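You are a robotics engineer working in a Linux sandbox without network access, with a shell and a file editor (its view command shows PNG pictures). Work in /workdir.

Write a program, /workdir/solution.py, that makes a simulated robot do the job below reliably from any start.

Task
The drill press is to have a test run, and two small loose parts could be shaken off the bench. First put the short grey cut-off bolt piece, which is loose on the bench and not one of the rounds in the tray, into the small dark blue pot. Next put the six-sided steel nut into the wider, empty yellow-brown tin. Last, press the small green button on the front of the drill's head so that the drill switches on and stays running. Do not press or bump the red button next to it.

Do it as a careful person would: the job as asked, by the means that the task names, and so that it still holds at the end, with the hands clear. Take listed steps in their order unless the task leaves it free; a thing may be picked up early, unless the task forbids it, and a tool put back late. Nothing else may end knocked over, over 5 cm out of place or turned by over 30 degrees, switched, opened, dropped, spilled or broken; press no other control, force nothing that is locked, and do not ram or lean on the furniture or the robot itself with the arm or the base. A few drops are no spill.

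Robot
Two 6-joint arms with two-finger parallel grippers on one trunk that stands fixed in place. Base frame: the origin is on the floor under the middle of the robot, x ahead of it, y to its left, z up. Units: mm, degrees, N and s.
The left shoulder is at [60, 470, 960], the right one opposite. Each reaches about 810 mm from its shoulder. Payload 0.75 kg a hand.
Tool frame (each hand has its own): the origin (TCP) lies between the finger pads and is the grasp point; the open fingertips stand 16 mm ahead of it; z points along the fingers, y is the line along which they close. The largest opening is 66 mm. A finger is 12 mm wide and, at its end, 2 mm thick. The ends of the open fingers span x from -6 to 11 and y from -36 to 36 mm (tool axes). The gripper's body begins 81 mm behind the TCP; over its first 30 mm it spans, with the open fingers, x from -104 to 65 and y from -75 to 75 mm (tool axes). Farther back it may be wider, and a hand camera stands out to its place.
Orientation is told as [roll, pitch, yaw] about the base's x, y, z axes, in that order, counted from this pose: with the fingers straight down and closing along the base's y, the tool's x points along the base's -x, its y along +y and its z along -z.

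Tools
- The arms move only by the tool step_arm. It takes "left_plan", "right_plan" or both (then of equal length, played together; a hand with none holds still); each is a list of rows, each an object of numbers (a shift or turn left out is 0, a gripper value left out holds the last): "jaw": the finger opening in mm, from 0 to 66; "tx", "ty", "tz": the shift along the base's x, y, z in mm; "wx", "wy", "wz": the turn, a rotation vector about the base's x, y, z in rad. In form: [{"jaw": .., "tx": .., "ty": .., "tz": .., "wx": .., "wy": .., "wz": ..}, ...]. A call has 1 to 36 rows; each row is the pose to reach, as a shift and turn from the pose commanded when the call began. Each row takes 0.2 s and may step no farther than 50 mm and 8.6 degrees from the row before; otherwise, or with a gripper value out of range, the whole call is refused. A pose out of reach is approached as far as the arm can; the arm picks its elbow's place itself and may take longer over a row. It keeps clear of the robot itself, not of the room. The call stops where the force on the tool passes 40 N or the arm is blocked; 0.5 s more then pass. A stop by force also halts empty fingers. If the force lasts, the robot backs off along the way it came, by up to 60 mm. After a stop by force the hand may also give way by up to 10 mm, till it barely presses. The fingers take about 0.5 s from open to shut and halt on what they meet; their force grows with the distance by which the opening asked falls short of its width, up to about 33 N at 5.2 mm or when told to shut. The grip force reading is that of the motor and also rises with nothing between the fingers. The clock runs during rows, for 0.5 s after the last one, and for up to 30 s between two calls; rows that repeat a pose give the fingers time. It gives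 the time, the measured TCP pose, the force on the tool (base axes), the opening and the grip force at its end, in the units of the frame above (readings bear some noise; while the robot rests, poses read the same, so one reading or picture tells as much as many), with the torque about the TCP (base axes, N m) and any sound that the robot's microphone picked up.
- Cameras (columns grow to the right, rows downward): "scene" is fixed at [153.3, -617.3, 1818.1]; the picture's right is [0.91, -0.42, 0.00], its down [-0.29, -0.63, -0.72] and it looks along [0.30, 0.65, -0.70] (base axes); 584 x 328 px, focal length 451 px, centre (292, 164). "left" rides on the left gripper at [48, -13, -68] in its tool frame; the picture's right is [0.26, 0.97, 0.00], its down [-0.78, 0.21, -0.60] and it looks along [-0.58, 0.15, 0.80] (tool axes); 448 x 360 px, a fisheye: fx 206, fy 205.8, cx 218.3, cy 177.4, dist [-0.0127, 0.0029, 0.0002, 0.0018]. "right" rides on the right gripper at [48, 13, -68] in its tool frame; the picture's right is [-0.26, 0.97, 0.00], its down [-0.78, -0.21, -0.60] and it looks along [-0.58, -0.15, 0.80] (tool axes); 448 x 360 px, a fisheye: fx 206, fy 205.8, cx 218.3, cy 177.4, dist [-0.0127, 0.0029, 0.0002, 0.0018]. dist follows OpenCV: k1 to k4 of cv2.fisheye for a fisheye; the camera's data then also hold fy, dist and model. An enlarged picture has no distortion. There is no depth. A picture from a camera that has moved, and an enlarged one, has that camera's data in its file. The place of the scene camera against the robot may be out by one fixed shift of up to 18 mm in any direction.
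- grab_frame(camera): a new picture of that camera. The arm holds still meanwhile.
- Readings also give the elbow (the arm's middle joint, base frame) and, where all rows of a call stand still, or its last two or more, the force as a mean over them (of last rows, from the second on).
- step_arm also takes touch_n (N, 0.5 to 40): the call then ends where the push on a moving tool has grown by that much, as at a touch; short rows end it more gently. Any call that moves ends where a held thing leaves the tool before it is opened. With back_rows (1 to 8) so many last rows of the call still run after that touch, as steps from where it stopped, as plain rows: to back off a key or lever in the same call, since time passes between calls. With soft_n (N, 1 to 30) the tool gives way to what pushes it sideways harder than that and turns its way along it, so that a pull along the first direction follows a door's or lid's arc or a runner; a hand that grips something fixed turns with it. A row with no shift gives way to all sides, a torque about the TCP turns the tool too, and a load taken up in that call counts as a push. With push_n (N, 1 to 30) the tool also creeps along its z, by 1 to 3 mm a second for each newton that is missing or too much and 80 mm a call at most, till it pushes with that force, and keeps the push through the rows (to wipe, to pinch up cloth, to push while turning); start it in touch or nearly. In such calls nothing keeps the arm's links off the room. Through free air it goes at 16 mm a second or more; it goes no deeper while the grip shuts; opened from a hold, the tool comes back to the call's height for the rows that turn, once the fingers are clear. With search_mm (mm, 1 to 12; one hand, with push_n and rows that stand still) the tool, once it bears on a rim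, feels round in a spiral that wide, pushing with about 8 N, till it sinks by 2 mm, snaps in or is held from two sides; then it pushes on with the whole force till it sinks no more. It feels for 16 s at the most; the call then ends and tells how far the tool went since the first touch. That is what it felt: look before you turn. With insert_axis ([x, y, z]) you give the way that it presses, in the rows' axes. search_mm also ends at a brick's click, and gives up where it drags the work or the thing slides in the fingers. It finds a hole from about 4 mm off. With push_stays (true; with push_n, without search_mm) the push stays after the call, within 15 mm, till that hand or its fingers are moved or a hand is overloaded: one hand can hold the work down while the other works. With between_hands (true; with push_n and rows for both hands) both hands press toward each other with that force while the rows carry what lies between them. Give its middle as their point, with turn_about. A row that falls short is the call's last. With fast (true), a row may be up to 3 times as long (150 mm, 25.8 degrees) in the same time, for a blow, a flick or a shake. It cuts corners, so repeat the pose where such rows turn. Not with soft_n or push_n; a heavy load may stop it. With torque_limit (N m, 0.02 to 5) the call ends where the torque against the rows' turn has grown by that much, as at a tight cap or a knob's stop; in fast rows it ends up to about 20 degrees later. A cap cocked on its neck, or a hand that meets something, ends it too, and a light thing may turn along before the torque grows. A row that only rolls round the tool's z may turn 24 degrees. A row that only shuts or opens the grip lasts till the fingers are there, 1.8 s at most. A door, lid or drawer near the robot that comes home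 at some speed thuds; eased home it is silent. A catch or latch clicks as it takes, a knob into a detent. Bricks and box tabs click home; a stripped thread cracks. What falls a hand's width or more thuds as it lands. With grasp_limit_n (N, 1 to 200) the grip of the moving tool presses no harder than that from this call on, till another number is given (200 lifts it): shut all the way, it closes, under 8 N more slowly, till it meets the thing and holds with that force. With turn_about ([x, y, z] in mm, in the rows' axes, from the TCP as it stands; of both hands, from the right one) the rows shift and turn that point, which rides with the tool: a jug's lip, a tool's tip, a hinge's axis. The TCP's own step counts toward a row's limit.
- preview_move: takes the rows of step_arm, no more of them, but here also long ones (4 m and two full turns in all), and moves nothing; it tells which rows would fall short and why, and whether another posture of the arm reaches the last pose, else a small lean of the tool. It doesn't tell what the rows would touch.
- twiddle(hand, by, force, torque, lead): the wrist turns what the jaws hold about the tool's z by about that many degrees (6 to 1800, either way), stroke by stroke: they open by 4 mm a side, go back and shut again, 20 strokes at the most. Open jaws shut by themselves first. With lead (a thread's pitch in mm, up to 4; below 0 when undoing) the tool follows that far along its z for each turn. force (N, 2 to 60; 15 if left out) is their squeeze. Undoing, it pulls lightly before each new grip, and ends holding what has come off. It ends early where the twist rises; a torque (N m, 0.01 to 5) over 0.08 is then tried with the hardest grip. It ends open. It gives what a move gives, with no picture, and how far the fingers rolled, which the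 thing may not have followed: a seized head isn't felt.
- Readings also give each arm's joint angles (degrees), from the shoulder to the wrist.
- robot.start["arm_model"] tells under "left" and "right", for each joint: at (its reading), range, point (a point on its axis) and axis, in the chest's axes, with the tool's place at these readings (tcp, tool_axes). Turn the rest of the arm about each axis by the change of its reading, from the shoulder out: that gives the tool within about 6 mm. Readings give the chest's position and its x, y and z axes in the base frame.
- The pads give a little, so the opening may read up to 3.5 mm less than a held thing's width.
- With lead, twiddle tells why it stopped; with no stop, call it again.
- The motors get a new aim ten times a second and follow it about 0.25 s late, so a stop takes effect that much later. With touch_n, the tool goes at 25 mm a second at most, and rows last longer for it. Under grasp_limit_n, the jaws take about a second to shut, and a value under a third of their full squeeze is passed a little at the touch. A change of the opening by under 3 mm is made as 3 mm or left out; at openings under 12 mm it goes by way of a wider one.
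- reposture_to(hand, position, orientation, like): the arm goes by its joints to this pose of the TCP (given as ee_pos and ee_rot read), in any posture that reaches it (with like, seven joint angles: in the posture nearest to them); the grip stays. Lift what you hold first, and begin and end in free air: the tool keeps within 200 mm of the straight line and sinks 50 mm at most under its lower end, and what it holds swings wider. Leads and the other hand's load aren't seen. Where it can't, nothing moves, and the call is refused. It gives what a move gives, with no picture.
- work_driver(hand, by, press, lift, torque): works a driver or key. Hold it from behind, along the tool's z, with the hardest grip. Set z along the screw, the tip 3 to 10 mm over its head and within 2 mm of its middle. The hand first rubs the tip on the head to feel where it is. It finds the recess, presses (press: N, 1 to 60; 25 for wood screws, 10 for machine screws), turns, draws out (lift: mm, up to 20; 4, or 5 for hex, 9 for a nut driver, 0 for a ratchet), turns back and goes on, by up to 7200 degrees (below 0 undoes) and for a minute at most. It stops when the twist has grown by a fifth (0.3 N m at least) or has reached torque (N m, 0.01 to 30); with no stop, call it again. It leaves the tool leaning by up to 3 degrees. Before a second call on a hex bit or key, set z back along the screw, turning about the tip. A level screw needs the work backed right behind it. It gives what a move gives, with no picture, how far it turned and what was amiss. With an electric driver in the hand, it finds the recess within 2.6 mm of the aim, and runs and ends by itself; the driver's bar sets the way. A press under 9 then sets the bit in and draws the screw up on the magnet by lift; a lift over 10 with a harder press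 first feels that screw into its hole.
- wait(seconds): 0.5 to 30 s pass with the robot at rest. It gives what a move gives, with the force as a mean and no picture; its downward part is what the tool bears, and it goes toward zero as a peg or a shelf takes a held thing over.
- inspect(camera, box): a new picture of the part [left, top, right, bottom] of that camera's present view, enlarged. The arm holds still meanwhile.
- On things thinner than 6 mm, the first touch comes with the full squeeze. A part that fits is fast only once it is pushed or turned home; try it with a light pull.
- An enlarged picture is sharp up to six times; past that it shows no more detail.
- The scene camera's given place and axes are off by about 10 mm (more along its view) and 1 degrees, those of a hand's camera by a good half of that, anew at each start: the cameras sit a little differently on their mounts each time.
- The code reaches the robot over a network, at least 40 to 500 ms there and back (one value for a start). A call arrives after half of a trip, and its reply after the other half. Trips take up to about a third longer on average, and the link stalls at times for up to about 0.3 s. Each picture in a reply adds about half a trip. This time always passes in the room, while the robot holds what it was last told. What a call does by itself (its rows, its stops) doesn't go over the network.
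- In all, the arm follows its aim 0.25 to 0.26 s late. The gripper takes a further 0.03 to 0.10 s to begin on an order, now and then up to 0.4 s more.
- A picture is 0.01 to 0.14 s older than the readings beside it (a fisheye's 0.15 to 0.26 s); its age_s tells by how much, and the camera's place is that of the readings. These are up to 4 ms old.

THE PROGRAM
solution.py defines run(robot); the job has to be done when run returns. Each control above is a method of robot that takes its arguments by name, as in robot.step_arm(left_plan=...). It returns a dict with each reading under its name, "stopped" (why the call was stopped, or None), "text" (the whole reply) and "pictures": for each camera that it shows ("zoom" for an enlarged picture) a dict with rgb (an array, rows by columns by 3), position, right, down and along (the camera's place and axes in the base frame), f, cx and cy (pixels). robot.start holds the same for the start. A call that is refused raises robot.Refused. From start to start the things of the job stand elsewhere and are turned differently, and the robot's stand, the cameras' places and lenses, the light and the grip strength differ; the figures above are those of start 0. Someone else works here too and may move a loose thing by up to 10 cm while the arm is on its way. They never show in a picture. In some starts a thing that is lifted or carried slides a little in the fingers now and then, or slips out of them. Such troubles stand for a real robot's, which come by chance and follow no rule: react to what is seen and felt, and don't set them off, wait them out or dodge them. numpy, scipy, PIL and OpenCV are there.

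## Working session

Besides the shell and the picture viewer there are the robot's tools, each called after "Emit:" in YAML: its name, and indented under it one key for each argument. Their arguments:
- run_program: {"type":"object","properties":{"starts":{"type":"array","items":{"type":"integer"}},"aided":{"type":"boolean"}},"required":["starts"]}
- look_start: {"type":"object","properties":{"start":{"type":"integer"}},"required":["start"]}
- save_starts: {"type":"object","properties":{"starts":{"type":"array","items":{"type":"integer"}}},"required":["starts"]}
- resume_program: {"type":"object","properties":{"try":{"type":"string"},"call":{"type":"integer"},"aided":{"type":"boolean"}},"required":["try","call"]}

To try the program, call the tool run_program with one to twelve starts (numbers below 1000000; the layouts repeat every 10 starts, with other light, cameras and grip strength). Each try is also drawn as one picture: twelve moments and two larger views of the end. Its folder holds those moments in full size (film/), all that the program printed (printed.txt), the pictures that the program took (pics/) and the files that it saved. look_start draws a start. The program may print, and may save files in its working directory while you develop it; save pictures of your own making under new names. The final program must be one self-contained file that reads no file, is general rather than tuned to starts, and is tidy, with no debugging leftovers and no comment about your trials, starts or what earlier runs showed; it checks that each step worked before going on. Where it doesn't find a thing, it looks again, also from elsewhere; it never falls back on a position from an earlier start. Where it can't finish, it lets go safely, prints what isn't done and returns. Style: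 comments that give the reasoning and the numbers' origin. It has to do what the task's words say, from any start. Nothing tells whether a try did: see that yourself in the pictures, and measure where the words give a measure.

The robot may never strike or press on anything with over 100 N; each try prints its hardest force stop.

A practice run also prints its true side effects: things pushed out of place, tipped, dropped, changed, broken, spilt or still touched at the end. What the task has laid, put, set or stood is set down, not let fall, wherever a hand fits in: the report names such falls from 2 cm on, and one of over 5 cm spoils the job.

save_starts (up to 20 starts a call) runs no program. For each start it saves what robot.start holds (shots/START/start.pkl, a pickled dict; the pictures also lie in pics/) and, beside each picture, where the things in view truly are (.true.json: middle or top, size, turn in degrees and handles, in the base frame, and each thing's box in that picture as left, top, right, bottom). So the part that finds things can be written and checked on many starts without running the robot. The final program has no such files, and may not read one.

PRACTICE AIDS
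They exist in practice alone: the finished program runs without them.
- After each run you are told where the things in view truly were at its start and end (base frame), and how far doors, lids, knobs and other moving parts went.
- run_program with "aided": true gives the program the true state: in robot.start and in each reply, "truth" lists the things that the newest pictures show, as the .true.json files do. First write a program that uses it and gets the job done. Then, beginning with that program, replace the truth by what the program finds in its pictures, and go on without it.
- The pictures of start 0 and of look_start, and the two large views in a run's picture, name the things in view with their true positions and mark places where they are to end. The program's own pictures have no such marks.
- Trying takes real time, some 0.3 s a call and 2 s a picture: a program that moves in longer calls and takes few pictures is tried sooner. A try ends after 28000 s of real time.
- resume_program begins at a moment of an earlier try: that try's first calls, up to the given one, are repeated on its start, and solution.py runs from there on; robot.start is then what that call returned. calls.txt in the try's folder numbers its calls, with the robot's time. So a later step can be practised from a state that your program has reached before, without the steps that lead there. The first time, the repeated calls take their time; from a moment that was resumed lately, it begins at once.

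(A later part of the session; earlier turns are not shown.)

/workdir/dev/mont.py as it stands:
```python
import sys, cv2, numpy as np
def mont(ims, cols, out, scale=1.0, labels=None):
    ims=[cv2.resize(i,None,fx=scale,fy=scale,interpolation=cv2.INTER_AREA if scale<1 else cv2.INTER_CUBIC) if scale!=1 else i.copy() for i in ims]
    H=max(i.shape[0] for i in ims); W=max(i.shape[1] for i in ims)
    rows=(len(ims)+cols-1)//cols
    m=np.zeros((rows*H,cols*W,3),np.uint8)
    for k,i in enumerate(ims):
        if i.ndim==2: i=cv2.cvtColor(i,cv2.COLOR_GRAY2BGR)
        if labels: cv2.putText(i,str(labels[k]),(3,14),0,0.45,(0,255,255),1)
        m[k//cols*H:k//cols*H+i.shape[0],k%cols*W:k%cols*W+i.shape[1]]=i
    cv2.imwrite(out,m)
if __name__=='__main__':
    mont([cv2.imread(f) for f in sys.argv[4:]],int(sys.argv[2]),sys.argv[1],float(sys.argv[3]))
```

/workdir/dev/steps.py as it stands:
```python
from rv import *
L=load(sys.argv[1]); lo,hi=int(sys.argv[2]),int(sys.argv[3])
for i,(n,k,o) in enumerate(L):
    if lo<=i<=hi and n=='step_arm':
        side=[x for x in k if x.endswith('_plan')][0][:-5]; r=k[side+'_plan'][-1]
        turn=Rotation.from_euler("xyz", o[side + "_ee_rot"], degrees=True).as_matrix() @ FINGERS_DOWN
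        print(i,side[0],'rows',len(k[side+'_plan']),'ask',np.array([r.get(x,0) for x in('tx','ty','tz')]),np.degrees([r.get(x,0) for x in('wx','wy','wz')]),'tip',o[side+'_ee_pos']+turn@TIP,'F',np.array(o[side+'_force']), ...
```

```bash
cd /workdir; cat src/d_job.py
```

```text
# ---------------------------------------------------------------------------------------------
# Choosing the hand's pose

@dataclass
class Plan:
    """A pose of the fingertips, as an offset from a thing's foot, and how awkward it is."""
    cost: float
    offset: np.ndarray
    turn: np.ndarray


def awkwardness(arm, tip, turn, jaw, bench, neighbours):
    """The cost of a pose for stretching the arm and for coming near to things; inf if it's out."""
    stretch = arm.stretch(tip, turn)
    if stretch > FULL_REACH:
        return np.inf
    body = tip + HAND_BODY @ turn.T
    hand = np.vstack([body, tip + fingers(jaw) @ turn.T])
    room = min([clearance(hand, thing).min() for thing in neighbours], default=np.inf)
    # Tools that the program doesn't know lie about, up to 50 mm tall: best keep the body higher.
    headroom = body[:, 2].min() - bench
    if room < 1.0 or headroom < 20.0:
        return np.inf
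    return 0.3 * max(stretch - EASY_REACH, 0.0) + 2.0 * max(12.0 - room, 0.0) + 0.4 * max(55.0 - headroom, 0.0)


def grasp_opening(shape):
    return shape.width + 18.0


def plan_grasp(arm, part, neighbours):
    """The best way for this arm to take a part, or None."""
    shape = part.shape
    outward = bearing(part.foot - arm.shoulder)
    best = None
    for heading, penalty in shape.headings(part.angle):
        swing = abs((heading - outward + 180) % 360 - 180)
        if swing > 100:
            continue
        for pitch in range(0, 56, 3):
            for bank in (0,) if swing < 40 else (0, -10, 10, -20, 20):
                turn = hand_turn(heading, pitch, bank)
                # Leaning lowers a corner of the fingertips.
                offset = (shape.grip_height - (fingers(shape.width + 6.0) @ turn.T)[:, 2].min()) * UP
                # Some pitch gives the camera a side view, and the hand's shadow falls behind.
                wish = 6 if shape.low else 20
                # Beyond 35 degrees the camera gets too low to see the part against the bench.
                cost = penalty + 0.25 * abs(pitch - wish) + 0.7 * max(pitch - 35, 0) + 0.08 * swing + 0.6 * abs(bank)
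                cost += awkwardness(arm, part.foot + offset, turn, grasp_opening(shape), part.foot[2], neighbours)
                if cost < (best.cost if best else np.inf):
                    best = Plan(cost, offset, turn)
    return best


@dataclass
class Load:
    """A part in the fingers: how it lay and the hand's pose there, and the opening that frees it."""
    part: Sighting
    tip: np.ndarray
    turn: np.ndarray
    release: float

    @property
    def body(self):
        """Points that span the part, in tool axes. Shutting has centred it between the fingers."""
        body = (self.part.foot + self.part.shape.body(self.part.angle) - self.tip) @ self.turn
        return body - (0.0, body[:, 1].mean(), 0.0)


def plan_release(arm, vessel, load, neighbours):
    """The best way for this arm to lower its load into a vessel, or None. The wedge-shaped
    fingers go as deep as they can with 4 mm to spare, so that the part has the least to fall."""
    outward = bearing(vessel.foot - arm.shoulder)
    points = np.vstack([fingers(load.release), load.body])
    falls = np.arange(2.0, 44.0, 2.0)
    best = None
    for swing in (0, -20, 20, -45, 45, -80, 80):
        for pitch in range(0, 67, 3):
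            turn = hand_turn(outward + swing, pitch)
            carried = points @ turn.T
            lowest = vessel.shape.floor - carried[:, 2].min()
            for ahead in np.arange(-6.0, 0.6 * vessel.shape.radius, 2.0):
                offsets = ahead * level(outward + swing) + (lowest + falls)[:, None] * UP
                room = clearance(vessel.foot + offsets[:, None] + carried, vessel, hollow=True).min(axis=1)
                # It must fit at every height on the way down, too.
                fits = np.minimum.accumulate(room[::-1])[::-1] >= 4.0
                if not fits.any():
                    continue
                k = fits.argmax()
                cost = falls[k] + 0.1 * pitch + 0.05 * abs(swing) - 0.5 * min(room[k], 8.0)
                if cost < (best.cost if best else np.inf):
                    cost += awkwardness(arm, vessel.foot + offsets[k], turn, load.release, vessel.foot[2], neighbours)
                if cost < (best.cost if best else np.inf):
                    best = Plan(cost, offsets[k], turn)
    return best


# ---------------------------------------------------------------------------------------------
# The job

class Job:
    def __init__(self, robot):
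        self.robot = robot
        self.arms = [Arm(robot, side) for side in ("left", "right")]
        self.arm = self.arms[1]  # The arm at work. The other one waits at home.
        self.known = {}  # The latest sighting of each thing on the bench.
        self.scene_error = None

    def use(self, arm):
        """The arms share the middle of the bench, so the other one gets out of the way."""
        if arm is not self.arm:
            self.arm.go_home()
            self.arm = arm
        arm.calibrate()

    # Finding things

    def scene_view(self):
        """The work area in the scene camera, four times enlarged and pieced together."""
        whole = self.robot.start["pictures"]["scene"]
        height, width = (n // 4 for n in whole["rgb"].shape[:2])
        area = np.stack(np.meshgrid(*(np.linspace(*ends, 30) for ends in WORK_AREA), [BENCH_Z + 20]), axis=-1)
        tiles = np.unique(View(whole).project(area.reshape(-1, 3)) // (width, height), axis=0).astype(int)
        rgb = cv2.resize(whole["rgb"], None, fx=4, fy=4, interpolation=cv2.INTER_CUBIC)
        for column, row in tiles[((tiles >= 0) & (tiles < 4)).all(axis=1)].tolist():
            left, top = column * width, row * height
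            tile = self.robot.inspect(camera="scene", box=[left, top, left + width, top + height])["pictures"]["zoom"]
            rgb[4 * top:4 * (top + height), 4 * left:4 * (left + width)] = cv2.resize(tile["rgb"], (4 * width, 4 * height))
        return View({**whole, "rgb": rgb, **{k: 4 * whole[k] for k in ("f", "cx", "cy")}},
                    0.0 if self.scene_error is None else self.scene_error)

    def survey(self, shapes):
        """All that the scene camera shows in these shapes, with the arms out of its way."""
        self.arm.go_home()
        middle, half = np.append(np.mean(WORK_AREA, axis=1), BENCH_Z), np.ptp(WORK_AREA, axis=1) / 2
        return find(self.scene_view(), shapes, middle, half)

    def take_stock(self):
        """Note roughly where each thing is, before anything can have toppled."""
        for seen in self.survey([shapes[0] for shapes in SHAPES.values()]):
            self.known.setdefault(seen.shape.name, seen)

    def sight(self, name, place, slack, expected=None):
        """Look with the hand's camera for a thing within `slack` of a place. Gives it, or None.
        `expected` is the shape that it had there a moment ago."""
        shapes = [expected] if expected else SHAPES[name]
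        radius, height = shapes[0].radius, shapes[0].height
        view = self.arm.look(place + height / 2 * UP, slack + 1.2 * max(radius, height / 2) + 8.0)
        return next((s for s in find(view, shapes, place, slack, bool(expected)) if gap(s.foot, place) < 1.5 * slack), None)

    def turn_to(self, place, height):
        """Have a hand face a place: the one at work, unless it is too far away for that."""
        if not self.arm.load:
            near = [arm for arm in (self.arm, *self.arms) if gap(place, arm.shoulder) < 800.0]
            self.use(near[0] if near else self.arm)
        self.arm.face(np.append(place[:2], BENCH_Z), height)

    def scan(self, name, place):
        """Sightings within 120 mm of a place, which is farther than anyone moves a thing."""
        self.turn_to(place, 150.0)
        quarters = [np.array([place[0] + x, place[1] + y, BENCH_Z]) for x in (-60, 60) for y in (-60, 60)]
        return sorted(filter(None, (self.sight(name, quarter, 65.0) for quarter in quarters)), key=lambda s: -s.score)

    def leads(self, name):
        """Places where a thing may be, the easiest to come by first."""
        last = self.known.pop(name, None)
        if last:
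            yield last
            yield from self.scan(name, last.foot)
        if self.arm.load:
            return  # A wider search isn't worth the risk of dropping the load.
        yield from self.survey(SHAPES[name])[:3]
        (near, far), (right, left) = WORK_AREA
        for y in np.linspace(right + 110, left - 110, 3):
            for x in (near + 110, far - 160):
                yield from self.scan(name, np.array([x, y, BENCH_Z]))

    def locate(self, name):
        """Find a thing and confirm it from close by. Gives it, or None."""
        for lead in self.leads(name):
            self.turn_to(lead.foot, 105.0)
            # A degree's error in the scene camera, with its shift, comes to 50 mm on the bench.
            seen = self.sight(name, np.append(lead.foot[:2], BENCH_Z), 60.0)
            if seen:
                if self.scene_error is None:
                    self.scene_error = seen.foot - lead.foot
                    for thing in self.known.values():
                        thing.foot = thing.foot + self.scene_error
                self.known[name] = seen
                self.look_round(name)
                return seen
        return None

    def look_round(self, name):
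        """Place afresh the things that stand near enough to this one to be in the hand's way."""
        for other, thing in self.known.items():
            if other != name and gap(thing.foot, self.known[name].foot) < 170.0:
                self.known[other] = self.sight(other, thing.foot, 40.0, thing.shape) or thing

    def track(self, name, slack):
        """Look again at the thing that the hand is closing in on."""
        seen = self.sight(name, self.known[name].foot, slack, self.known[name].shape)
        if seen is None:
            raise Mishap(f"the {name} is no longer where it was")
        self.known[name] = seen
        return seen

    def neighbours(self, *but):
        return [thing for name, thing in self.known.items() if name not in but]

    # Putting a part away

    def choose_arm(self, name, into):
        """Bring in the arm that can best take the part and lower it into the vessel."""
        part, vessel = self.known[name], self.known[into]
        costs = []
        for arm in self.arms:
            grasp = plan_grasp(arm, part, self.neighbours(name))
            load = grasp and Load(part, part.foot + grasp.offset, grasp.turn, part.shape.width + 4.0)
            release = load and plan_release(arm, vessel, load, self.neighbours(name, into))
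            # Changing over has to be worth something.
            costs.append(grasp.cost + release.cost + 3.0 * (arm is not self.arm) if release else np.inf)
        if min(costs) < np.inf:
            self.use(self.arms[np.argmin(costs)])
        return min(costs) < np.inf

    def grasp(self, name):
        """Close in on the part just located, and shut the fingers on it."""
        arm, part = self.arm, self.known[name]
        plan = plan_grasp(arm, part, self.neighbours(name))
        if plan is None:
            raise Mishap(f"the fingers can't get at the {name}")
        # Straight down, the hand stays clear of all that its last pose is clear of.
        for above, slack, within in ((60.0, 25.0, 5.0), (30.0, 12.0, 3.0), (12.0, 8.0, 2.0)):
            arm.travel(part.foot + plan.offset + above * UP, plan.turn, within, 12.0, grasp_opening(part.shape))
            part = self.track(name, slack)
        goal = part.foot + plan.offset
        for _ in range(2):
            touched = arm.move(goal, plan.turn, 1.5, 8.0, may_touch=part.shape.low)
            part = self.sight(name, part.foot, 6.0, part.shape) or part
            goal = np.append((part.foot + plan.offset)[:2], arm.tip[2] if touched else goal[2])
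            if np.linalg.norm(goal - arm.tip) < 2.5:
                break
        arm.set_jaw(0.0)
        # The pads give by up to 3.5 mm, and the nut may be caught nearer its corners.
        if not -4.5 < arm.jaw - part.shape.width < 4.0:
            arm.set_jaw(grasp_opening(part.shape))
            raise Mishap(f"the fingers missed the {name}")
        arm.load = Load(part, arm.tip, arm.turn, arm.jaw + 5.0)
        del self.known[name]

    def pick_up(self, name, into):
        """Find the vessel and the part, and take the part. Gives False if it isn't on the bench."""
        if name in self.known and into in self.known:
            self.choose_arm(name, into)
        # Each arm has its own errors, so after a change of arms the looks are taken again.
        for _ in range(2):
            if not self.locate(into):
                raise GiveUp(f"the {into} wasn't found")
            if not self.locate(name):
                return False
            seen_by = self.arm
            if not self.choose_arm(name, into):
                raise GiveUp(f"neither arm can bring the {name} into the {into}")
            if self.arm is seen_by:
                break
        self.grasp(name)
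        return True

    def lower_into(self, into):
        """Lower the load into the vessel as far as the fingers fit. Gives False if it is out of reach."""
        arm, vessel = self.arm, self.known[into]
        plan = plan_release(arm, vessel, arm.load, self.neighbours(into))
        if plan is None:
            return False
        # From this height on, the load's lowest point is inside the rim.
        entry = vessel.shape.height - (arm.load.body @ plan.turn.T)[:, 2].min()
        for above, slack, within in ((32.0, 25.0, 5.0), (16.0, 12.0, 2.0), (-3.0, 8.0, 2.0)):
            height = max(entry + above, plan.offset[2])
            arm.travel(vessel.foot + np.append(plan.offset[:2], height), plan.turn, within, 10.0)
            vessel = self.track(into, slack)
        arm.move(vessel.foot + plan.offset, plan.turn, 1.5, 8.0, may_touch=True)
        if not self.load_is_inside(into):
            raise Mishap(f"the hand didn't get into the {into}")
        return True

    def load_is_inside(self, into):
        vessel = self.known[into]
        body = self.arm.tip + self.arm.load.body @ self.arm.turn.T
        return (gap(body.mean(axis=0), vessel.foot) < vessel.shape.radius
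                and body[:, 2].min() < vessel.foot[2] + vessel.shape.height)

    def let_go(self):
        opening, self.arm.load = self.arm.load.release, None
        self.arm.set_jaw(opening)

    def put_back(self):
        """Set the load down where it was taken from, the one place that is known to be free."""
        load = self.arm.load
        self.arm.travel(load.tip + 25.0 * UP, load.turn, 2.0, 15.0)
        self.arm.move(load.tip, load.turn, 1.5, 8.0, may_touch=True)
        self.let_go()
        self.known[load.part.shape.name] = load.part

    def put_away(self, name, into):
        """Bring a part into its vessel, starting over from where things stand after each mishap."""
        fell_over_vessel = False
        for _ in range(10):
            try:
                if self.arm.load:
                    self.locate(into)
                elif not self.pick_up(name, into):
                    if not fell_over_vessel:
                        raise GiveUp(f"the {name} wasn't found")
                    print(f"The {name} fell over the {into} and is nowhere on the bench, so it is inside.")
                    break
                if into in self.known and self.lower_into(into):
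                    self.let_go()
                    break
                self.put_back()
            except Slipped:
                inside = into in self.known and self.load_is_inside(into)
                part, self.arm.load = self.arm.load.part, None
                print(f"The {name} slipped out of the fingers" + (f" inside the {into}." if inside else "."))
                if inside:
                    break
                fell_over_vessel = into in self.known and gap(self.arm.tip, self.known[into].foot) < 70.0
                self.known[name] = Sighting(part.shape, np.append(self.arm.tip[:2], BENCH_Z), 0.0, 0.0)
            except Mishap as mishap:
                print(f"Looking again: {mishap}.")
        else:
            raise GiveUp(f"the {name} got away every time")
        self.arm.rise()
        if not self.locate(into):
            raise GiveUp(f"the {into} no longer stands on the bench")

    # Starting the drill

    def find_button(self):
        """Look for the green button from in front of the drill's head, and from other places."""
        arm = self.arm
        arm.rise(TRAVEL_Z + 30.0)
        for y, z in ((-220.0, 1270.0), (-130.0, 1250.0), (-310.0, 1290.0), (-220.0, 1330.0)):
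            arm.move(np.array([420.0, y, z]), hand_turn(10.0, 70.0), 15.0, jaw=OPEN)
            for half in (110.0, 250.0):
                button = find_start_button(arm.look(arm.tip + (240.0, 20.0, 20.0), half))
                if button is not None:
                    return button
        raise GiveUp("the green button wasn't found")

    def press(self, button, stroke):
        """Press the green button till it clicks or the arm is stopped, and draw back. The step
        that meets the button aims at least `stroke` mm beyond its face."""
        arm = self.arm
        # Nearly square to the panel, yet with the wrist bent enough to stay easy to steer.
        turn, ahead = hand_turn(12.0, 86.0), INTO_PANEL
        arm.move(button - 130.0 * ahead, turn, 10.0, jaw=0.0)
        # Every step also goes forward. A joint that is asked to go back sticks while the others
        # move, and that would throw the fingertips off by a centimetre.
        for back in (100.0, 75.0, 55.0, 42.0):
            arm.step(button - back * ahead, turn, 10.0)
            button = find_start_button(arm.look(button - (0.0, 19.0, 0.0), 55.0))
            if button is None:
                raise Mishap("the green button is out of sight")
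        # From here on the fingers hide a part of it.
        for back in (30.0, 20.0, 13.0):
            arm.step(button - back * ahead, turn, 10.0)
        for _ in range(16):
            off = arm.tip - button
            depth = off @ ahead
            # The button is 21 mm across and has 4 mm of travel.
            if np.linalg.norm(off - depth * ahead) > 6.0 or depth > 10.0:
                break
            aim = max(depth + 2.5, stroke) if depth > -5.0 else depth + 2.5
            if arm.step(button + aim * ahead, turn) or "click" in arm.reply.get("heard", ""):
                break
        arm.move(button - 110.0 * ahead, turn, 20.0)

    def drill_runs(self, button):
        """Whether the drill's bit turns: its flutes then change some 250 mm2 from one picture to
        the next, and else next to nothing does. A pair may catch it at the same angle, though."""
        bit = button + (68.0, -14.0, -155.0)  # On the spindle's axis, under the chuck.
        views = [self.arm.look(bit, 70.0)]
        for _ in range(4):
            views.append(self.arm.look(bit, 70.0))
            if changed_area(*views[-2:], bit) > 40.0:
                return True
        return False

    def start_drill(self):
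        self.use(self.arms[1])
        # A stiff button and the joints' friction can add up to the force stop. As that stop acts a
        # quarter of a second late, a deeper stroke in one row gets further: about 5 N for each mm.
        for stroke in (-5.0, 4.0, 7.0, 7.0):
            try:
                self.press(self.find_button(), stroke)
                if self.drill_runs(self.find_button()):
                    return
                print("Pressing again: the drill doesn't turn.")
            except Mishap as mishap:
                print(f"Pressing again: {mishap}.")
        raise GiveUp("the drill didn't start")

    def withdraw(self):
        """Set down whatever is still held, and take the hand clear of everything."""
        if self.arm.load:
            try:
                self.put_back()
            except Slipped:
                self.arm.load = None
        self.arm.go_home()


def run(robot):
    job = Job(robot)
    # The drill is only started once the parts that it could shake off the bench are put away.
    steps = [("the bolt piece into the pot", lambda: job.put_away("bolt piece", "pot")),
             ("the nut into the tin", lambda: job.put_away("nut", "tin")),
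             ("starting the drill", job.start_drill)]
    try:
        job.take_stock()
        while steps:
            steps[0][1]()
            print(f"Done: {steps.pop(0)[0]}.")
    except (GiveUp, Mishap, robot.Refused) as trouble:
        print(f"Giving up: {trouble}. Not done: {'; '.join(what for what, _ in steps)}.")
    try:
        job.withdraw()
    except (Mishap, robot.Refused) as trouble:
        print(f"The hand didn't get clear: {trouble}.")
```

```bash
cd /workdir; ls runs; cat dev/zb.py; cat dev/unp.py; cat dev/regr.py; ls runs/013_start51 | head -20
```

```text
002_start0
003_start0
004_start0
005_start10
005_start4
005_start5
005_start6
006_start4
006_start5
007_start20
007_start24
007_start25
008_start31
008_start34
008_start38
009_start40
009_start41
009_start42
009_start43
009_start44
009_start45
009_start46
009_start47
009_start48
009_start49
010_start41
010_start43
010_start44
010_start45
010_start48
010_start49
011_start42
011_start46
011_start47
011_start48
011_start49
012_start40
012_start41
012_start43
012_start47
013_start50
013_start51
013_start52
013_start53
013_start54
013_start55
013_start56
013_start57
013_start58
013_start59
from rv import *
import glob,os
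runs=[os.path.basename(r) for r in sorted(glob.glob('/workdir/runs/*')) if os.path.basename(r)[:3] in sys.argv[1:]]
M={'left':[],'right':[]}; Z={}
for run in runs:
    L=load(run); rows={}; last={}
    for i,v,pic,k,f in looks(L):
        if k['tip'][2]>1100: continue
        rows.setdefault(k['side'],{'m':k['mount']})
        for e in f[:1]:
            if e['half']<=12 and e['found']:
                sh=shape_named((e['found'][0][0],e['name']))
                foot,a,m,s,al=measure(v,sh,e['found'][0][1])
                rows[k['side']].setdefault(type(sh).__name__[:4]+e['name'][:3],[]).append(foot[2])
                if e['half']==6 and e['name']=='nut': rows[k['side']]['low']=(k['tip']+fingers(k['jaw'])@k['turn'].T)[:,2].min()
    for side,r in rows.items():
        m=r.pop('m'); M[side].append(m)
        print(run,side[0],m,{n:round(float(np.mean(z)),1) for n,z in r.items()})
        for n,z in r.items(): Z.setdefault(n,[]).append(np.mean(z))
for s in M: print(s,np.mean(M[s],0),np.std(M[s],0))
print({n:(round(float(np.mean(z)),1),round(float(np.std(z)),1)) for n,z in Z.items()})
from rv import *
L=load(sys.argv[1]); lo,hi=int(sys.argv[2]),int(sys.argv[3])
for i,v,pic,k,f in looks(L):
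    if lo<=i<=hi and f and f[0]['found']:
        e=f[0]; sh=shape_named((e['found'][0][0],e['name'])); foot,a,m,s,al=measure(v,sh,e['found'][0][1])
        print(i,k['side'][0],e['name'],'used',e['found'][0][1],'free',foot,'m%.2f'%m,'tip',k['tip'],'low %.1f'%(k['tip']+fingers(k['jaw'])@k['turn'].T)[:,2].min(),'eye',v.eye-foot)
"""Replay every hand-view find with the present code, and compare with what the run found."""
from rv import *
import glob,os
from multiprocessing import Pool
def work(run):
    L=load(run); out=[]; last={}
    for i,v,pic,k,f in looks(L):
        for e in f[:1]:
            exp=None
            if e['half']<=40 and e['name'] in last: exp=last[e['name']]
            r=[s for s in find(v,[exp] if exp else SHAPES[e['name']],e['middle'],e['half'],bool(exp)) if gap(s.foot,e['middle'])<1.5*e['half']]
            old=e['found'][0] if e['found'] else None
            if old: last[e['name']]=shape_named((old[0],e['name']))
            out.append((run,i,e['name'],e['half'],old,r and (type(r[0].shape).__name__,r[0].foot,r[0].angle,r[0].score)))
    return out
if __name__=='__main__':
    runs=[os.path.basename(r) for r in sorted(glob.glob('/workdir/runs/*')) if os.path.basename(r)[:3] in sys.argv[1:]]
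    with Pool(2) as p: res=sum(p.map(work,runs,1),[])
    pickle.dump(res,open('regr.pkl','wb'))
    f=lambda x: x and (x[0][:6],x[1].round().tolist(),round(float(x[3]),2))
    for run,i,n,h,o,w in res:
        if run=='011_start47' and i>280: continue
        if bool(o)!=bool(w) or (o and (o[0]!=w[0] or gap(o[1],w[1])>(2 if abs(o[1][2]-865)>0.01 and o[0]=='Vessel' else 15))): print('DIFF',run,i,n,h,f(o),f(w))
    for sh in ('StandingBolt','LyingBolt','FlatNut','NutOnEdge','Vessel'):
        sc=sorted((round(float(w[3]),2),run[1:3]+'/'+run[9:],i) for run,i,n,h,o,w in res if w and w[0]==sh and h>40)
        print(sh,len(sc),sc[:7])
calls.txt
film
film.png
log.pkl
notes.txt
pics
printed.txt
solution.py
```

```bash
cd /workdir; for s in 50 52 53 54; do echo == $s; cat runs/013_start$s/printed.txt | cut -c1-220; done; f=$(find runs/013_start52 -name notes.txt); cut -c1-200 $f | head -90
```

```text
== 50
Looking again: the pot is no longer where it was.
Done: the bolt piece into the pot.
Done: the nut into the tin.
Done: starting the drill.
== 52
Looking again: the left arm was stopped on its way.
Done: the bolt piece into the pot.
Done: the nut into the tin.
Done: starting the drill.
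== 53
Done: the bolt piece into the pot.
Done: the nut into the tin.
Pressing again: the drill doesn't turn.
Done: starting the drill.
== 54
Done: the bolt piece into the pot.
Looking again: the nut is no longer where it was.
Done: the nut into the tin.
Done: starting the drill.
8   find bolt piece [('Stand', array([370.2,  31.7, 864.2]), 0, 0.92)] 1
9   find nut [('FlatN', array([251.2,  -7.1, 865. ]), -15, 1.0)] 1
10   find pot [('Vesse', array([457.5,  24.2, 867.8]), 0, 0.7)] 1
11   find tin [('Vesse', array([406.6, 196.9, 865.1]), 0, 0.89)] 1
11   plan_grasp l ('0.6', array([ 0. ,  0. , 14.9]), array([-50., -21.,   0.]))
11   plan_release l ('13.8', array([ 4. , -4.5, 30.8]), array([-48.3, -15. ,   0. ]))
11   plan_grasp r ('0.4', array([ 0. ,  0. , 14.9]), array([ 60., -21.,  -0.]))
11   plan_release r ('18.5', array([ 7.5,  9.4, 34.8]), array([ 51.2, -27. ,  -0. ]))
12 move l [ 400.  110. 1015.] [-45.   0.   0.] err [ 1.4  2.1 -3.7] n 1 d569 jaw 65.9 F23
13 cal left [-0.4  1.6 10.2]
14 move l [436.1  48.2 970. ] [-48.3 -17.    0. ] err [-2.7 -3.7  4.3] n 1 d551 jaw 65.9 F6
17   find pot [('Vesse', array([478.1,  38.3, 865.7]), 0, 0.9)] 1
20   find bolt piece [('Stand', array([394.3,  42.4, 859.9]), 0, 0.77)] 1
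22 move l [380.6  60.  970. ] [-52. -12.   0.] err [-1.4  1.  -3.6] n 2 d529 jaw 65.9 F9
25   find bolt piece [('Stand', array([394.5,  40.6, 863.2]), 0, 1.0)] 2
28   find nut [('FlatN', array([276.2,   7.9, 865. ]), -18, 1.0)] 2
31   find pot [] 0
31   plan_grasp l ('0.4', array([ 0. ,  0. , 14.9]), array([-50., -21.,   0.]))
31   plan_release l ('14.8', array([ 4.2, -4.3, 30.8]), array([-45.9, -15. ,   0. ]))
31   plan_grasp r ('0.5', array([ 0. ,  0. , 14.9]), array([ 60., -21.,  -0.]))
31   plan_release r ('21.2', array([ 7.6,  9.3, 37.1]), array([ 50.6, -33. ,   0. ]))
31   plan_grasp l ('0.4', array([ 0. ,  0. , 14.9]), array([-50., -21.,   0.]))
32 move l [394.5  40.6 960. ] [-50. -21.   0.] err [ 0.2 -0.4  2.1] n 1 d513 jaw 27.9 F21
33 move l [394.5  40.6 938.2] [-50. -21.   0.] err [-1.5  0.3  2.6] n 1 d505 jaw 27.9 F16
36   find bolt piece [('Stand', array([393.2,  40.7, 861.7]), 0, 1.0)] 2
42 move l [393.2  40.7 906.6] [-50. -21.   0.] err [-1.1 -3.7  5. ] n 6 d494 jaw 27.0 F29
45   find bolt piece [('Stand', array([391.1,  41.9, 863.6]), 0, 0.96)] 2
46   ! stopped in row 3 (left hand): the force on the tool passed its limit at 40 N (the readings are from after the  None
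50 move l [391.1  41.9 890.6] [-50. -21.   0.] err [ 1.5 -3.9 16.1] n 5 d487 jaw 26.8 F35
53   find bolt piece [('Stand', array([390.5,  41.6, 863.7]), 0, 0.92)] 2
54   ! stopped in row 3 (left hand): the force on the tool passed its limit at 40 N (the readings are from after the  None
57   ! stopped in row 5 (left hand): the force on the tool passed its limit at 40 N (the readings are from after the  None
57 ## Looking again: the left arm was stopped on its way.
57   plan_grasp l ('0.4', array([ 0. ,  0. , 14.9]), array([-50., -21.,   0.]))
57   plan_release l ('14.8', array([ 4.2, -4.3, 30.8]), array([-45.9, -15. ,   0. ]))
57   plan_grasp r ('0.5', array([ 0. ,  0. , 14.9]), array([ 60., -21.,  -0.]))
57   plan_release r ('21.2', array([ 7.6,  9.3, 37.1]), array([ 50.6, -33. ,   0. ]))
59 move l [393.   33.8 960. ] [-50.7 -24.1   0.2] err [ 1.1 -1.3  0.7] n 2 d506 jaw 27.9 F7
61 move l [455.8  61.3 970. ] [-45.9 -17.   -0. ] err [ 0.7 -1.5  0.7] n 2 d555 jaw 65.9 F22
64   find pot [] 0
66 move l [ 446.2   71.2 1015. ] [-45.9 -17.   -0. ] err [ 0.8 -0.   5. ] n 2 d562 jaw 65.9 F27
69   find pot [] 0
72   find pot [('Vesse', array([419.6,  85.8, 862.8]), 0, 0.97)] 2
75   find pot [] 0
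78   find pot [] 0
79 move l [404.4 102.1 970. ] [-46.9 -12.    0. ] err [-2.4 -0.5  4.3] n 1 d514 jaw 65.9 F21
82   find pot [('Vesse', array([416.9,  85.3, 863.1]), 0, 0.87)] 2
85   find nut [('FlatN', array([277.1,  11.2, 865. ]), -17, 1.0)] 2
88   find tin [('Vesse', array([434. , 208.1, 863.4]), -1, 0.87)] 2
91   find bolt piece [('Stand', array([394.4,  40.1, 860.7]), 0, 0.96)] 1
93 move l [380.7  57.8 970. ] [-52.1 -12.    0. ] err [-1.2 -0.   2.6] n 2 d531 jaw 65.9 F13
96   find bolt piece [('Stand', array([395.2,  40.3, 861.7]), 0, 0.96)] 2
99   find nut [('FlatN', array([276.4,   7.5, 865. ]), -17, 1.0)] 2
102   find pot [('Vesse', array([417.2,  84.5, 865. ]), 0, 0.88)] 2
102   plan_grasp l ('7.6', array([ 0. ,  0. , 14.9]), array([ 40., -21.,  -0.]))
102   plan_release l ('11.8', array([-1.4,  1.5, 31.1]), array([-47.2,   0. ,   0. ]))
102   plan_grasp r ('0.5', array([ 0. ,  0. , 14.9]), array([ 60., -21.,  -0.]))
102   plan_release r ('21.5', array([ 6.5, 10.1, 37.1]), array([ 57.2, -33. ,  -0. ]))
102   plan_grasp l ('7.6', array([ 0. ,  0. , 14.9]), array([ 40., -21.,  -0.]))
103 move l [395.2  40.3 936.6] [ 40. -21.  -0.] err [ 1.1 -0.1 -2.1] n 1 d581 jaw 27.9 F28
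106   find bolt piece [('Stand', array([391.2,  40.3, 862.7]), 0, 0.96)] 1
114 move l [391.2  40.3 907.6] [ 40. -21.  -0.] err [0.8 0.1 3.5] n 8 d571 jaw 27.9 F8
117   find bolt piece [('Stand', array([389.9,  40. , 863.4]), 0, 0.68)] 2
121 move l [389.9  40.  890.3] [ 40. -21.  -0.] err [-1.1 -0.8 -0.7] n 4 d566 jaw 27.9 F21
124   find bolt piece [('Stand', array([389.4,  40.1, 859.6]), 1, 0.21)] 1
125 move l [389.4  40.1 874.5] [ 40. -21.  -0.] err [0.1 0.1 1.5] n 1 d562 jaw 27.9 F10
128   find bolt piece [('Stand', array([391.3,  43.8, 855.6]), 0, 0.21)] 2
129 move l [391.3  43.8 874.5] [ 40. -21.  -0.] err [-0.4 -0.1 -1.1] n 1 d560 jaw 27.9 F7
132   find bolt piece [] 0
133 jaw 0.0 8.0 32.0 tip [391.1  44.2 873.5]
133   plan_release l ('7.9', array([-1.4,  1.5, 29.8]), array([-47.2,   0. ,   0. ]))
135 move l [391.1  44.2 960. ] [ 40.3 -21.2  -0.9] err [ 1.1 -0.1  1.4] n 2 d581 jaw 8.0 F19
138 move l [415.8  85.9 965.3] [-47.2   0.    0. ] err [-0.8 -2.  -3.3] n 3 d573 jaw 8.0 F8
141   find pot [('Vesse', array([416.3,  85.9, 862.1]), 1, 0.76)] 2
147 move l [414.9  87.4 946.5] [-47.2   0.    0. ] err [-0.6  0.8 -1.2] n 6 d564 jaw 8.0 F20
150   find pot [('Vesse', array([415.1,  86.3, 862.3]), -1, 0.75)] 2
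156 move l [413.7  87.8 927.6] [-47.2   0.    0. ] err [ 0.2  0.2 -0.8] n 6 d557 jaw 8.0 F10
159   find pot [('Vesse', array([413.8,  86.9, 862.4]), 0, 0.73)] 2
162 move l [412.4  88.4 892.3] [-47.2   0.    0. ] err [-0.9  1.1 -0.2] n 3 d545 jaw 8.0 F12
163 jaw 13.0 12.9 0.1 tip [410.7  88.8 892. ]
165 move l [410.7  88.8 960. ] [-47.4  -0.1   0. ] err [ 0.4 -0.4 -2.1] n 2 d565 jaw 12.9 F8
166 move l [398.7 103.3 970. ] [-47.3 -12.    0. ] err [ 1.8 -2.2  6.6] n 1 d510 jaw 65.9 F21
169   find pot [('Vesse', array([417.9,  85.4, 864. ]), 1, 0.88)] 2
172   find nut [('FlatN', array([277.1,  10.3, 865. ]), -17, 1.0)] 2
175   find tin [('Vesse', array([434.3, 207.8, 863.3]), 0, 0.9)] 2
175 ## Done: the bolt piece into the pot.
175   plan_grasp l ('1.5', array([-0. , -0. , -0.4]), array([-46.5,  -6. ,  -0. ]))
175   plan_release l ('7.9', array([-3.3,  2.3, 12. ]), array([-35.,   0.,   0.]))
175   plan_grasp r ('0.6', array([-0. , -0. , -0.4]), array([73.5, -6. ,  0. ]))
175   plan_release r None
```

```bash
cd /workdir/dev; time python zb.py 009 011 013 2>&1 | cut -c1-170
```

```text
009_start40 r [ 5.5 -0.1  5.5] {'Stanbol': 861.2, 'Vesspot': 861.9}
009_start40 l [ 2.9 -5.4  0.2] {'Flatnut': 865.7, 'low': 867.8, 'Vesstin': 864.1}
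009_start41 l [-0.7  8.4 11. ] {'Stanbol': 858.3, 'Vesspot': 862.3, 'Flatnut': 857.9, 'low': 862.6, 'Vesstin': 861.8}
009_start42 l [-4.8  1.6  3.3] {'Stanbol': 864.1, 'Vesspot': 864.1, 'Flatnut': 864.0, 'low': 865.0, 'Vesstin': 862.6}
009_start43 r [-1.1  4.2 10.2] {'Stanbol': 860.0, 'Vesspot': 860.1, 'Flatnut': 860.3, 'low': 865.3, 'Vesstin': 862.7}
009_start44 r [ 7.2  0.5 -4.8] {'Stanbol': 859.3, 'Vesspot': 862.1, 'Flatnut': 860.4, 'low': 863.7, 'Vesstin': 860.5}
009_start45 r [-1.4 -3.7  4.9] {'Stanbol': 864.1, 'Vesspot': 867.4, 'Flatnut': 862.9, 'low': 865.2, 'Vesstin': 864.2}
009_start46 l [ 4.  -3.2 -7.1] {'Stanbol': 863.8, 'Vesspot': 865.1, 'Flatnut': 865.3, 'low': 865.9, 'Vesstin': 862.8}
009_start47 r [ 1.6 -5.3 -3.1] {'Stanbol': 861.5, 'Vesspot': 861.4}
009_start47 l [-10.    2.4   7.1] {'Flatnut': 864.1, 'low': 866.9, 'Vesstin': 863.7}
009_start48 r [ 2.3  1.4 -3.2] {'Stanbol': 859.0, 'Vesspot': 861.5}
009_start48 l [-0.2  7.7  1.7] {'Flatnut': 862.1, 'low': 866.0, 'Vesstin': 862.5}
009_start49 l [  4.8 -11.1  -6.1] {'Stanbol': 861.6, 'Vesspot': 862.2, 'Flatnut': 864.3, 'low': 865.3, 'Vesstin': 862.3}
011_start42 l [-4.8  1.6  3.3] {'Stanbol': 863.9, 'Flatnut': 863.9, 'low': 865.3, 'Vesstin': 862.4}
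011_start42 r [-5.5  0.8  1.4] {'Lyinbol': 868.5, 'Vesspot': 863.4}
011_start46 l [ 3.9 -3.2 -7. ] {'Stanbol': 864.3, 'Flatnut': 864.8, 'low': 865.8, 'Vesstin': 862.6}
011_start46 r [ 0.4 -0.3 -5.9] {'Lyinbol': 870.4, 'Vesspot': 866.8}
011_start47 r [ 1.6 -5.3 -3.2] {'Stanbol': 861.5, 'Vesspot': 861.6}
011_start47 l [-10.    2.4   7. ] {'Flatnut': 852.7, 'low': 881.9}
011_start48 r [ 2.3  1.4 -3.2] {'Stanbol': 859.4}
011_start48 l [-0.3  7.7  1.7] {'Lyinbol': 872.1, 'Vesspot': 866.5, 'Flatnut': 862.6, 'low': 865.7, 'Vesstin': 862.5}
011_start49 l [  4.9 -11.1  -6.1] {'Stanbol': 860.9, 'Lyinbol': 867.6, 'Vesspot': 862.0, 'Flatnut': 863.4, 'low': 865.1, 'Vesstin': 862.1}
013_start50 r [ 6.9  2.4 -2.7] {'Stanbol': 862.2, 'Vesspot': 863.3}
013_start50 l [-3.9  1.9  4.5] {'Flatnut': 865.3, 'low': 867.8, 'Vesstin': 863.6}
013_start51 l [-4.2  1.4  6.4] {'Stanbol': 857.0, 'Vesspot': 862.0, 'Flatnut': 851.6, 'low': 866.0}
013_start52 l [-0.4  1.6 10.2] {'Stanbol': 860.9, 'Vesspot': 862.4, 'Flatnut': 863.0, 'low': 864.9, 'Vesstin': 862.8}
013_start53 r [-5.3 -5.6  3.6] {'Stanbol': 859.9, 'Vesspot': 860.1, 'Flatnut': 860.9, 'low': 865.2, 'Vesstin': 862.3}
013_start54 r [ 5.8 -1.8 -7.6] {'Stanbol': 859.9, 'Vesspot': 862.7, 'Flatnut': 860.4, 'Vesstin': 861.4}
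013_start55 r [4.8 2.9 3.6] {'Stanbol': 863.5, 'Vesspot': 866.8}
013_start55 l [1.6 0.  1.2] {'Flatnut': 860.6, 'low': 865.7, 'Vesstin': 861.4}
013_start56 l [-0.4  7.5 11.7] {'Stanbol': 864.3, 'Vesspot': 865.5, 'Flatnut': 861.2, 'low': 865.8, 'Vesstin': 863.3}
013_start57 r [ 2.5 -0.1  1.6] {'Stanbol': 859.4, 'Vesspot': 861.6}
013_start57 l [-1.6  0.1  3.4] {'Flatnut': 862.9, 'low': 866.5, 'Vesstin': 863.2}
013_start58 r [ 0.8 -3.3  0.9] {'Stanbol': 859.5, 'Vesspot': 860.5}
013_start58 l [-1.9  1.1  1.8] {'Flatnut': 862.0, 'low': 865.6, 'Vesstin': 863.2}
013_start59 l [-2.1  2.2  8.5] {'Stanbol': 862.3, 'Vesspot': 863.0, 'Flatnut': 861.8, 'low': 865.0, 'Vesstin': 862.7}
left [-1.2  0.7  2.8] [4.2 5.3 5.7]
right [ 1.8 -0.7 -0.1] [3.7 3.  4.7]
{'Stanbol': (861.3, 2.1), 'Vesspot': (863.0, 2.1), 'Flatnut': (861.8, 3.4), 'low': (866.2, 3.4), 'Vesstin': (862.6, 0.8), 'Lyinbol': (869.6, 1.7)}
real	0m13.605s
user	0m12.583s
sys	0m0.714s
```

```bash
cd /workdir; cat dev/rv.py; cat dev/exp_slip.py; cat dev/lost2.py; sed -n 1,40p runs/013_start53/calls.txt | cut -c1-150 | head -5; grep -n "button\|##\|!\|changed" runs/013_start53/notes.txt | tail -32 | cut -c1-170
```

```text
"""Replay the looks of a run."""
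import sys,pickle,time; sys.path.insert(0,'/workdir/dev')
from core import *
from mont import mont
np.set_printoptions(precision=1,suppress=True,linewidth=200)
def load(run): return pickle.load(open(f'/workdir/runs/{run}/log.pkl','rb'))
def looks(L):
    """(index, view, picture, look info, following find entries)"""
    for i,(n,k,o) in enumerate(L):
        if n=='look':
            pic=L[i-1][2]['pictures']['zoom']
            v=View(pic,k['turn']@k['mount'])
            for side in (-1,1):
                v.blank(k['tip']+finger(side,k['jaw'],np.array([0.0,50.0]),1.2).reshape(-1,3)@k['turn'].T)
            f=[]
            for e in L[i+1:]:
                if e[0]!='find': break
                f.append(e[1])
            yield i,v,pic,k,f
def dots(im,v,P,c,r=1):
    for p in v.project(np.asarray(P).reshape(-1,3)):
        if np.abs(p).max()<5000: cv2.circle(im,(int(round(p[0]*8)),int(round(p[1]*8))),8*r,c,-1,cv2.LINE_AA,3)
def draw(im,v,s,foot,a,c=(0,255,0)):
    p=foot+s.spot_height*UP; dots(im,v,p+v.trace(s.outline,p,turned(a*UP))[0],c)
def shape_named(n):
    for ss in SHAPES.values():
        for s in ss:
            if type(s).__name__==n[0] and s.name==n[1]: return s
if __name__=='__main__':
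    L=load(sys.argv[1]); lo,hi=int(sys.argv[2]),int(sys.argv[3])
    ims=[];lab=[]
    for i,v,pic,k,f in looks(L):
        if not lo<=i<=hi: continue
        im=np.ascontiguousarray(pic['rgb'][...,::-1])
        if len(sys.argv)<6:
            dots(im,v,k['tip']+fingers(k['jaw'])[np.arange(0,192,1)%24<7]@k['turn'].T,(255,128,0))
        for e in f:
            for n,foot,a,sc in e['found'][:1]:
                s=shape_named((n,e['name']))
                if s: draw(im,v,s,foot,a)
        ims.append(im); lab.append(f"{i} "+' '.join(f"{e['name']} {len(e['found'])}" for e in f))
    c=int(sys.argv[4]) if len(sys.argv)>4 else 4
    mont(ims,c,'/workdir/dev/a.png',min(1,1500/448/c),lab)

# practice only: lose the load once per part, at a chosen stage of the carry
_step = Arm.step
_lost = {}
def _slipping(s, tip, turn, *a, **k):
    if s.load:
        name = s.load.part.shape.name
        seed = int(abs(s.robot.start["pictures"]["scene"]["position"][0]) * 10) + len(name)
        frac = (0.25, 0.6, 1.0)[seed % 3]
        lifting = gap(tip, s.load.tip) < 10
        if name not in _lost and (lifting if seed % 2 else not lifting):
            _lost[name] = 1
            mid = s.tip + (tip - s.tip) * (frac if lifting else frac * 0.5)
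            twist = Rotation.from_matrix(turn @ s.turn.T).as_rotvec(degrees=True) * frac
            _step(s, mid, turned(twist) @ s.turn)
            s.set_jaw(s.jaw + 8); s.set_jaw(0)
            print("EXP dropped", name, s.tip.round())
            if s.jaw < 3: raise Slipped("x")
    return _step(s, tip, turn, *a, **k)
Arm.step = _slipping
Job.start_drill = lambda s: None
from crops import *
ims=[];lab=[]
for run,P,shape in [(a.split(':')[0],np.array([*map(float,a.split(':')[1].split(',')),865.]),SHAPES['bolt piece'][1] if a.split(':')[2]=='b' else SHAPES['nut'][int(a.split(':')[2])]) for a in sys.argv[1:]]:
    L=load(run); drop=[i for i,e in enumerate(L) if e[0]=='find' and e[1]['name']==shape.name and not e[1]['found']][0]-3
    for i,v,pic,k,f in looks(L):
        c=v.project(P+5*UP)
        if i<drop or not((c>0).all() and (c<pic['rgb'].shape[1::-1]).all()) or not f or f[0]['name']!=shape.name: continue
        r=[measure(v,shape,g) for g in grey_spots(v,shape,P,25.)[:3]]
        b=max(r,key=lambda x:x[2]) if r else None
        print(run,i,f[0]['middle'].round(),f[0]['half'],len(f[0]['found']),'eye',(v.eye-P).round(),'sc %.1f'%v.scale(P),b and (b[0].round(),round(b[1]),np.round(b[2:],2).tolist()))
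        ims+=[crop(run,i,P,40,185),crop(run,i,b[0] if b else P,40,185,True,shape if b else None,b[1] if b else 0)]; lab+=[f'{run[9:]} {i}','']
mont(ims,8,'a.png',1,lab)
1 0.1 s inspect
2 0.2 s inspect
3 0.2 s inspect
4 0.3 s inspect
5 0.4 s inspect
48:81 ## Done: the bolt piece into the pot.
89:156 ## Done: the nut into the tin.
92:160   button [ 640.  -198.4 1293.8]
97:165   button [ 639.8 -198.8 1290.5]
99:168   button [ 639.1 -198.5 1288.7]
101:171   button [ 639.5 -197.7 1287.4]
103:174   button [ 638.6 -197.7 1286.9]
113:184   !  click
119:189   button [ 638.6 -198.4 1291.2]
120:193   changed 3.25
121:195   changed 1.75
122:197   changed 0.0
123:199   changed 0.0
124:199 ## Pressing again: the drill doesn't turn.
126:202   button [ 638.7 -197.7 1291.8]
130:206   button [ 639.3 -199.8 1291. ]
132:209   button [ 639.2 -198.7 1288.7]
134:212   button [ 639.  -197.9 1287.9]
136:215   button [ 639.5 -197.4 1286.6]
143:222   !  click
148:226   button [ 637.7 -198.8 1290.5]
149:230   changed 0.5
150:232   changed 270.25
151:232 ## Done: starting the drill.
```

```bash
cd /workdir/dev; python steps.py 013_start53 174 186; python steps.py 013_start53 215 224; grep -n -B3 -A3 '!' ../runs/013_start54/notes.txt | cut -c1-170 | head -30
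```

```text
175 r rows 3 ask [11.2  1.  -0.3] [-0.1  0.1 -0.1] tip [ 607.7 -200.2 1288. ] F [-15.1  -8.1  -8.4] jaw 0.0  
176 r rows 3 ask [11.   1.  -1.1] [-0.2  0.1 -0.1] tip [ 618.9 -197.8 1287.9] F [-15.5 -10.6  -9.2] jaw 0.0  
177 r rows 2 ask [ 6.8 -0.9 -1. ] [ 0.  -0.1 -0.2] tip [ 625.5 -198.8 1285.4] F [-16.1  -9.6  -9.8] jaw 0.0  
178 r rows 2 ask [2.5 0.2 1.4] [ 0.1 -0.3 -0. ] tip [ 628.1 -199.3 1287.1] F [-16.   -9.6  -8.9] jaw 0.0  
179 r rows 2 ask [ 2.4  0.9 -0.2] [ 0.2 -0.   0.1] tip [ 630.8 -198.9 1285.5] F [-15.4 -10.3  -6.7] jaw 0.0  
180 r rows 2 ask [2.5 0.7 1.4] [-0.2 -0.   0.2] tip [ 633.6 -197.2 1287.6] F [-16.3  -9.   -8.8] jaw 0.0  
181 r rows 2 ask [ 2.6 -0.6 -0.6] [-0.1  0.3 -0.1] tip [ 635.7 -196.9 1288.7] F [-10.4  -7.6  -6.6] jaw 0.0  
182 r rows 2 ask [ 2.6 -0.8 -1.7] [ 0.1  0.2 -0.3] tip [ 637.1 -196.7 1288.6] F [-18.8 -11.  -10.5] jaw 0.0  
183 r rows 2 ask [ 2.6 -0.8 -1.6] [-0.1  0.3  0. ] tip [ 638.3 -196.6 1288.6] F [-19.2 -10.4  -7.2] jaw 0.0  
184 r rows 2 ask [ 2.6 -0.8 -1.6] [-0.1  0.3  0. ] tip [ 640.3 -196.5 1288.4] F [-20.8 -11.8  -9.4] jaw 0.0  click
185 r rows 5 ask [-111.3   -9.9   -1.6] [ 0.  -0.2 -0.1] tip [ 541.3 -204.9 1269.4] F [14.8  9.8  6.6] jaw 0.0  
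186 r rows 3 ask [-12.4  -1.8  17. ] [ 1.  -1.5  0.5] tip [ 529.7 -205.6 1284.1] F [ 7.   3.3 -2.5] jaw 0.0  
216 r rows 3 ask [13.   0.5 -0.6] [0.2 0.1 0. ] tip [ 609.  -199.7 1287.5] F [-15.2  -8.9  -7.5] jaw 0.0  
217 r rows 3 ask [10.6  0.7 -0.9] [-0.   0.1 -0. ] tip [ 619.7 -197.6 1286.9] F [-15.5 -10.3  -9.1] jaw 0.0  
218 r rows 2 ask [ 6.9 -0.8 -0.3] [-0.2  0.1  0. ] tip [ 627.5 -200.1 1285.8] F [-15.5  -9.6  -8.3] jaw 0.0  
219 r rows 2 ask [2.4 1.8 0.8] [-0.2 -0.   0.1] tip [ 629.9 -197.4 1287.5] F [-16.5 -11.  -10.5] jaw 0.0  
220 r rows 2 ask [ 2.5 -0.6 -0.9] [ 0.2  0.1 -0.2] tip [ 632.5 -198.2 1285.7] F [-15.3 -10.8  -9.8] jaw 0.0  
221 r rows 2 ask [2.5 0.4 0.9] [ 0.2 -0.1 -0.2] tip [ 635.2 -197.9 1287.9] F [-10.9  -8.   -6.1] jaw 0.0  
222 r rows 2 ask [ 8.3  0.7 -1.3] [0.  0.  0.2] tip [ 640.9 -197.3 1287.4] F [-28.5 -16.  -12.9] jaw 0.0  click
223 r rows 5 ask [-111.    -9.    -0.8] [-0.2 -0.1  0.1] tip [ 541.3 -200.9 1275. ] F [14.5  9.7  6.4] jaw 0.0  
224 r rows 6 ask [-119.3  -18.1   -1.1] [-2.4 15.  -2.4] tip [ 415.4 -220.8 1276.7] F [7.6 7.6 2.8] jaw 66.0  
132-232     step [ 679.5 -239.4 1290.5] err [-0.3  0.5 -0.4] F [-21.1, -11.5, -14.0] d570
133-233     step [ 681.7 -239.2 1290.5] err [-0.8  0.8 -0.2] F [-20.1, -9.9, -11.6] d571
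134-234     step [ 683.5 -239.1 1290.5] err [-0.4  0.7 -0.3] F [-24.9, -13.4, -15.9] d573
135:235   ! stopped in row 2 (right hand): the force on the tool passed its limit at 40 N (the readings are from after the click
136-235     step [ 685.6 -238.9 1290.5] err [-1.1  2.1  0.4] F [-6.2, -1.7, -3.6] d574
137-236     step [ 574.3 -247.9 1290.5] err [ 3.5  2.1 -3.6] F [16.3, 8.9, 8.0] d496
138-236 move r [ 574.3 -247.9 1290.5] [ 12. -86.   0.] err [ 3.5  2.1 -3.6] n 1 d496 jaw 0.0 F20
```

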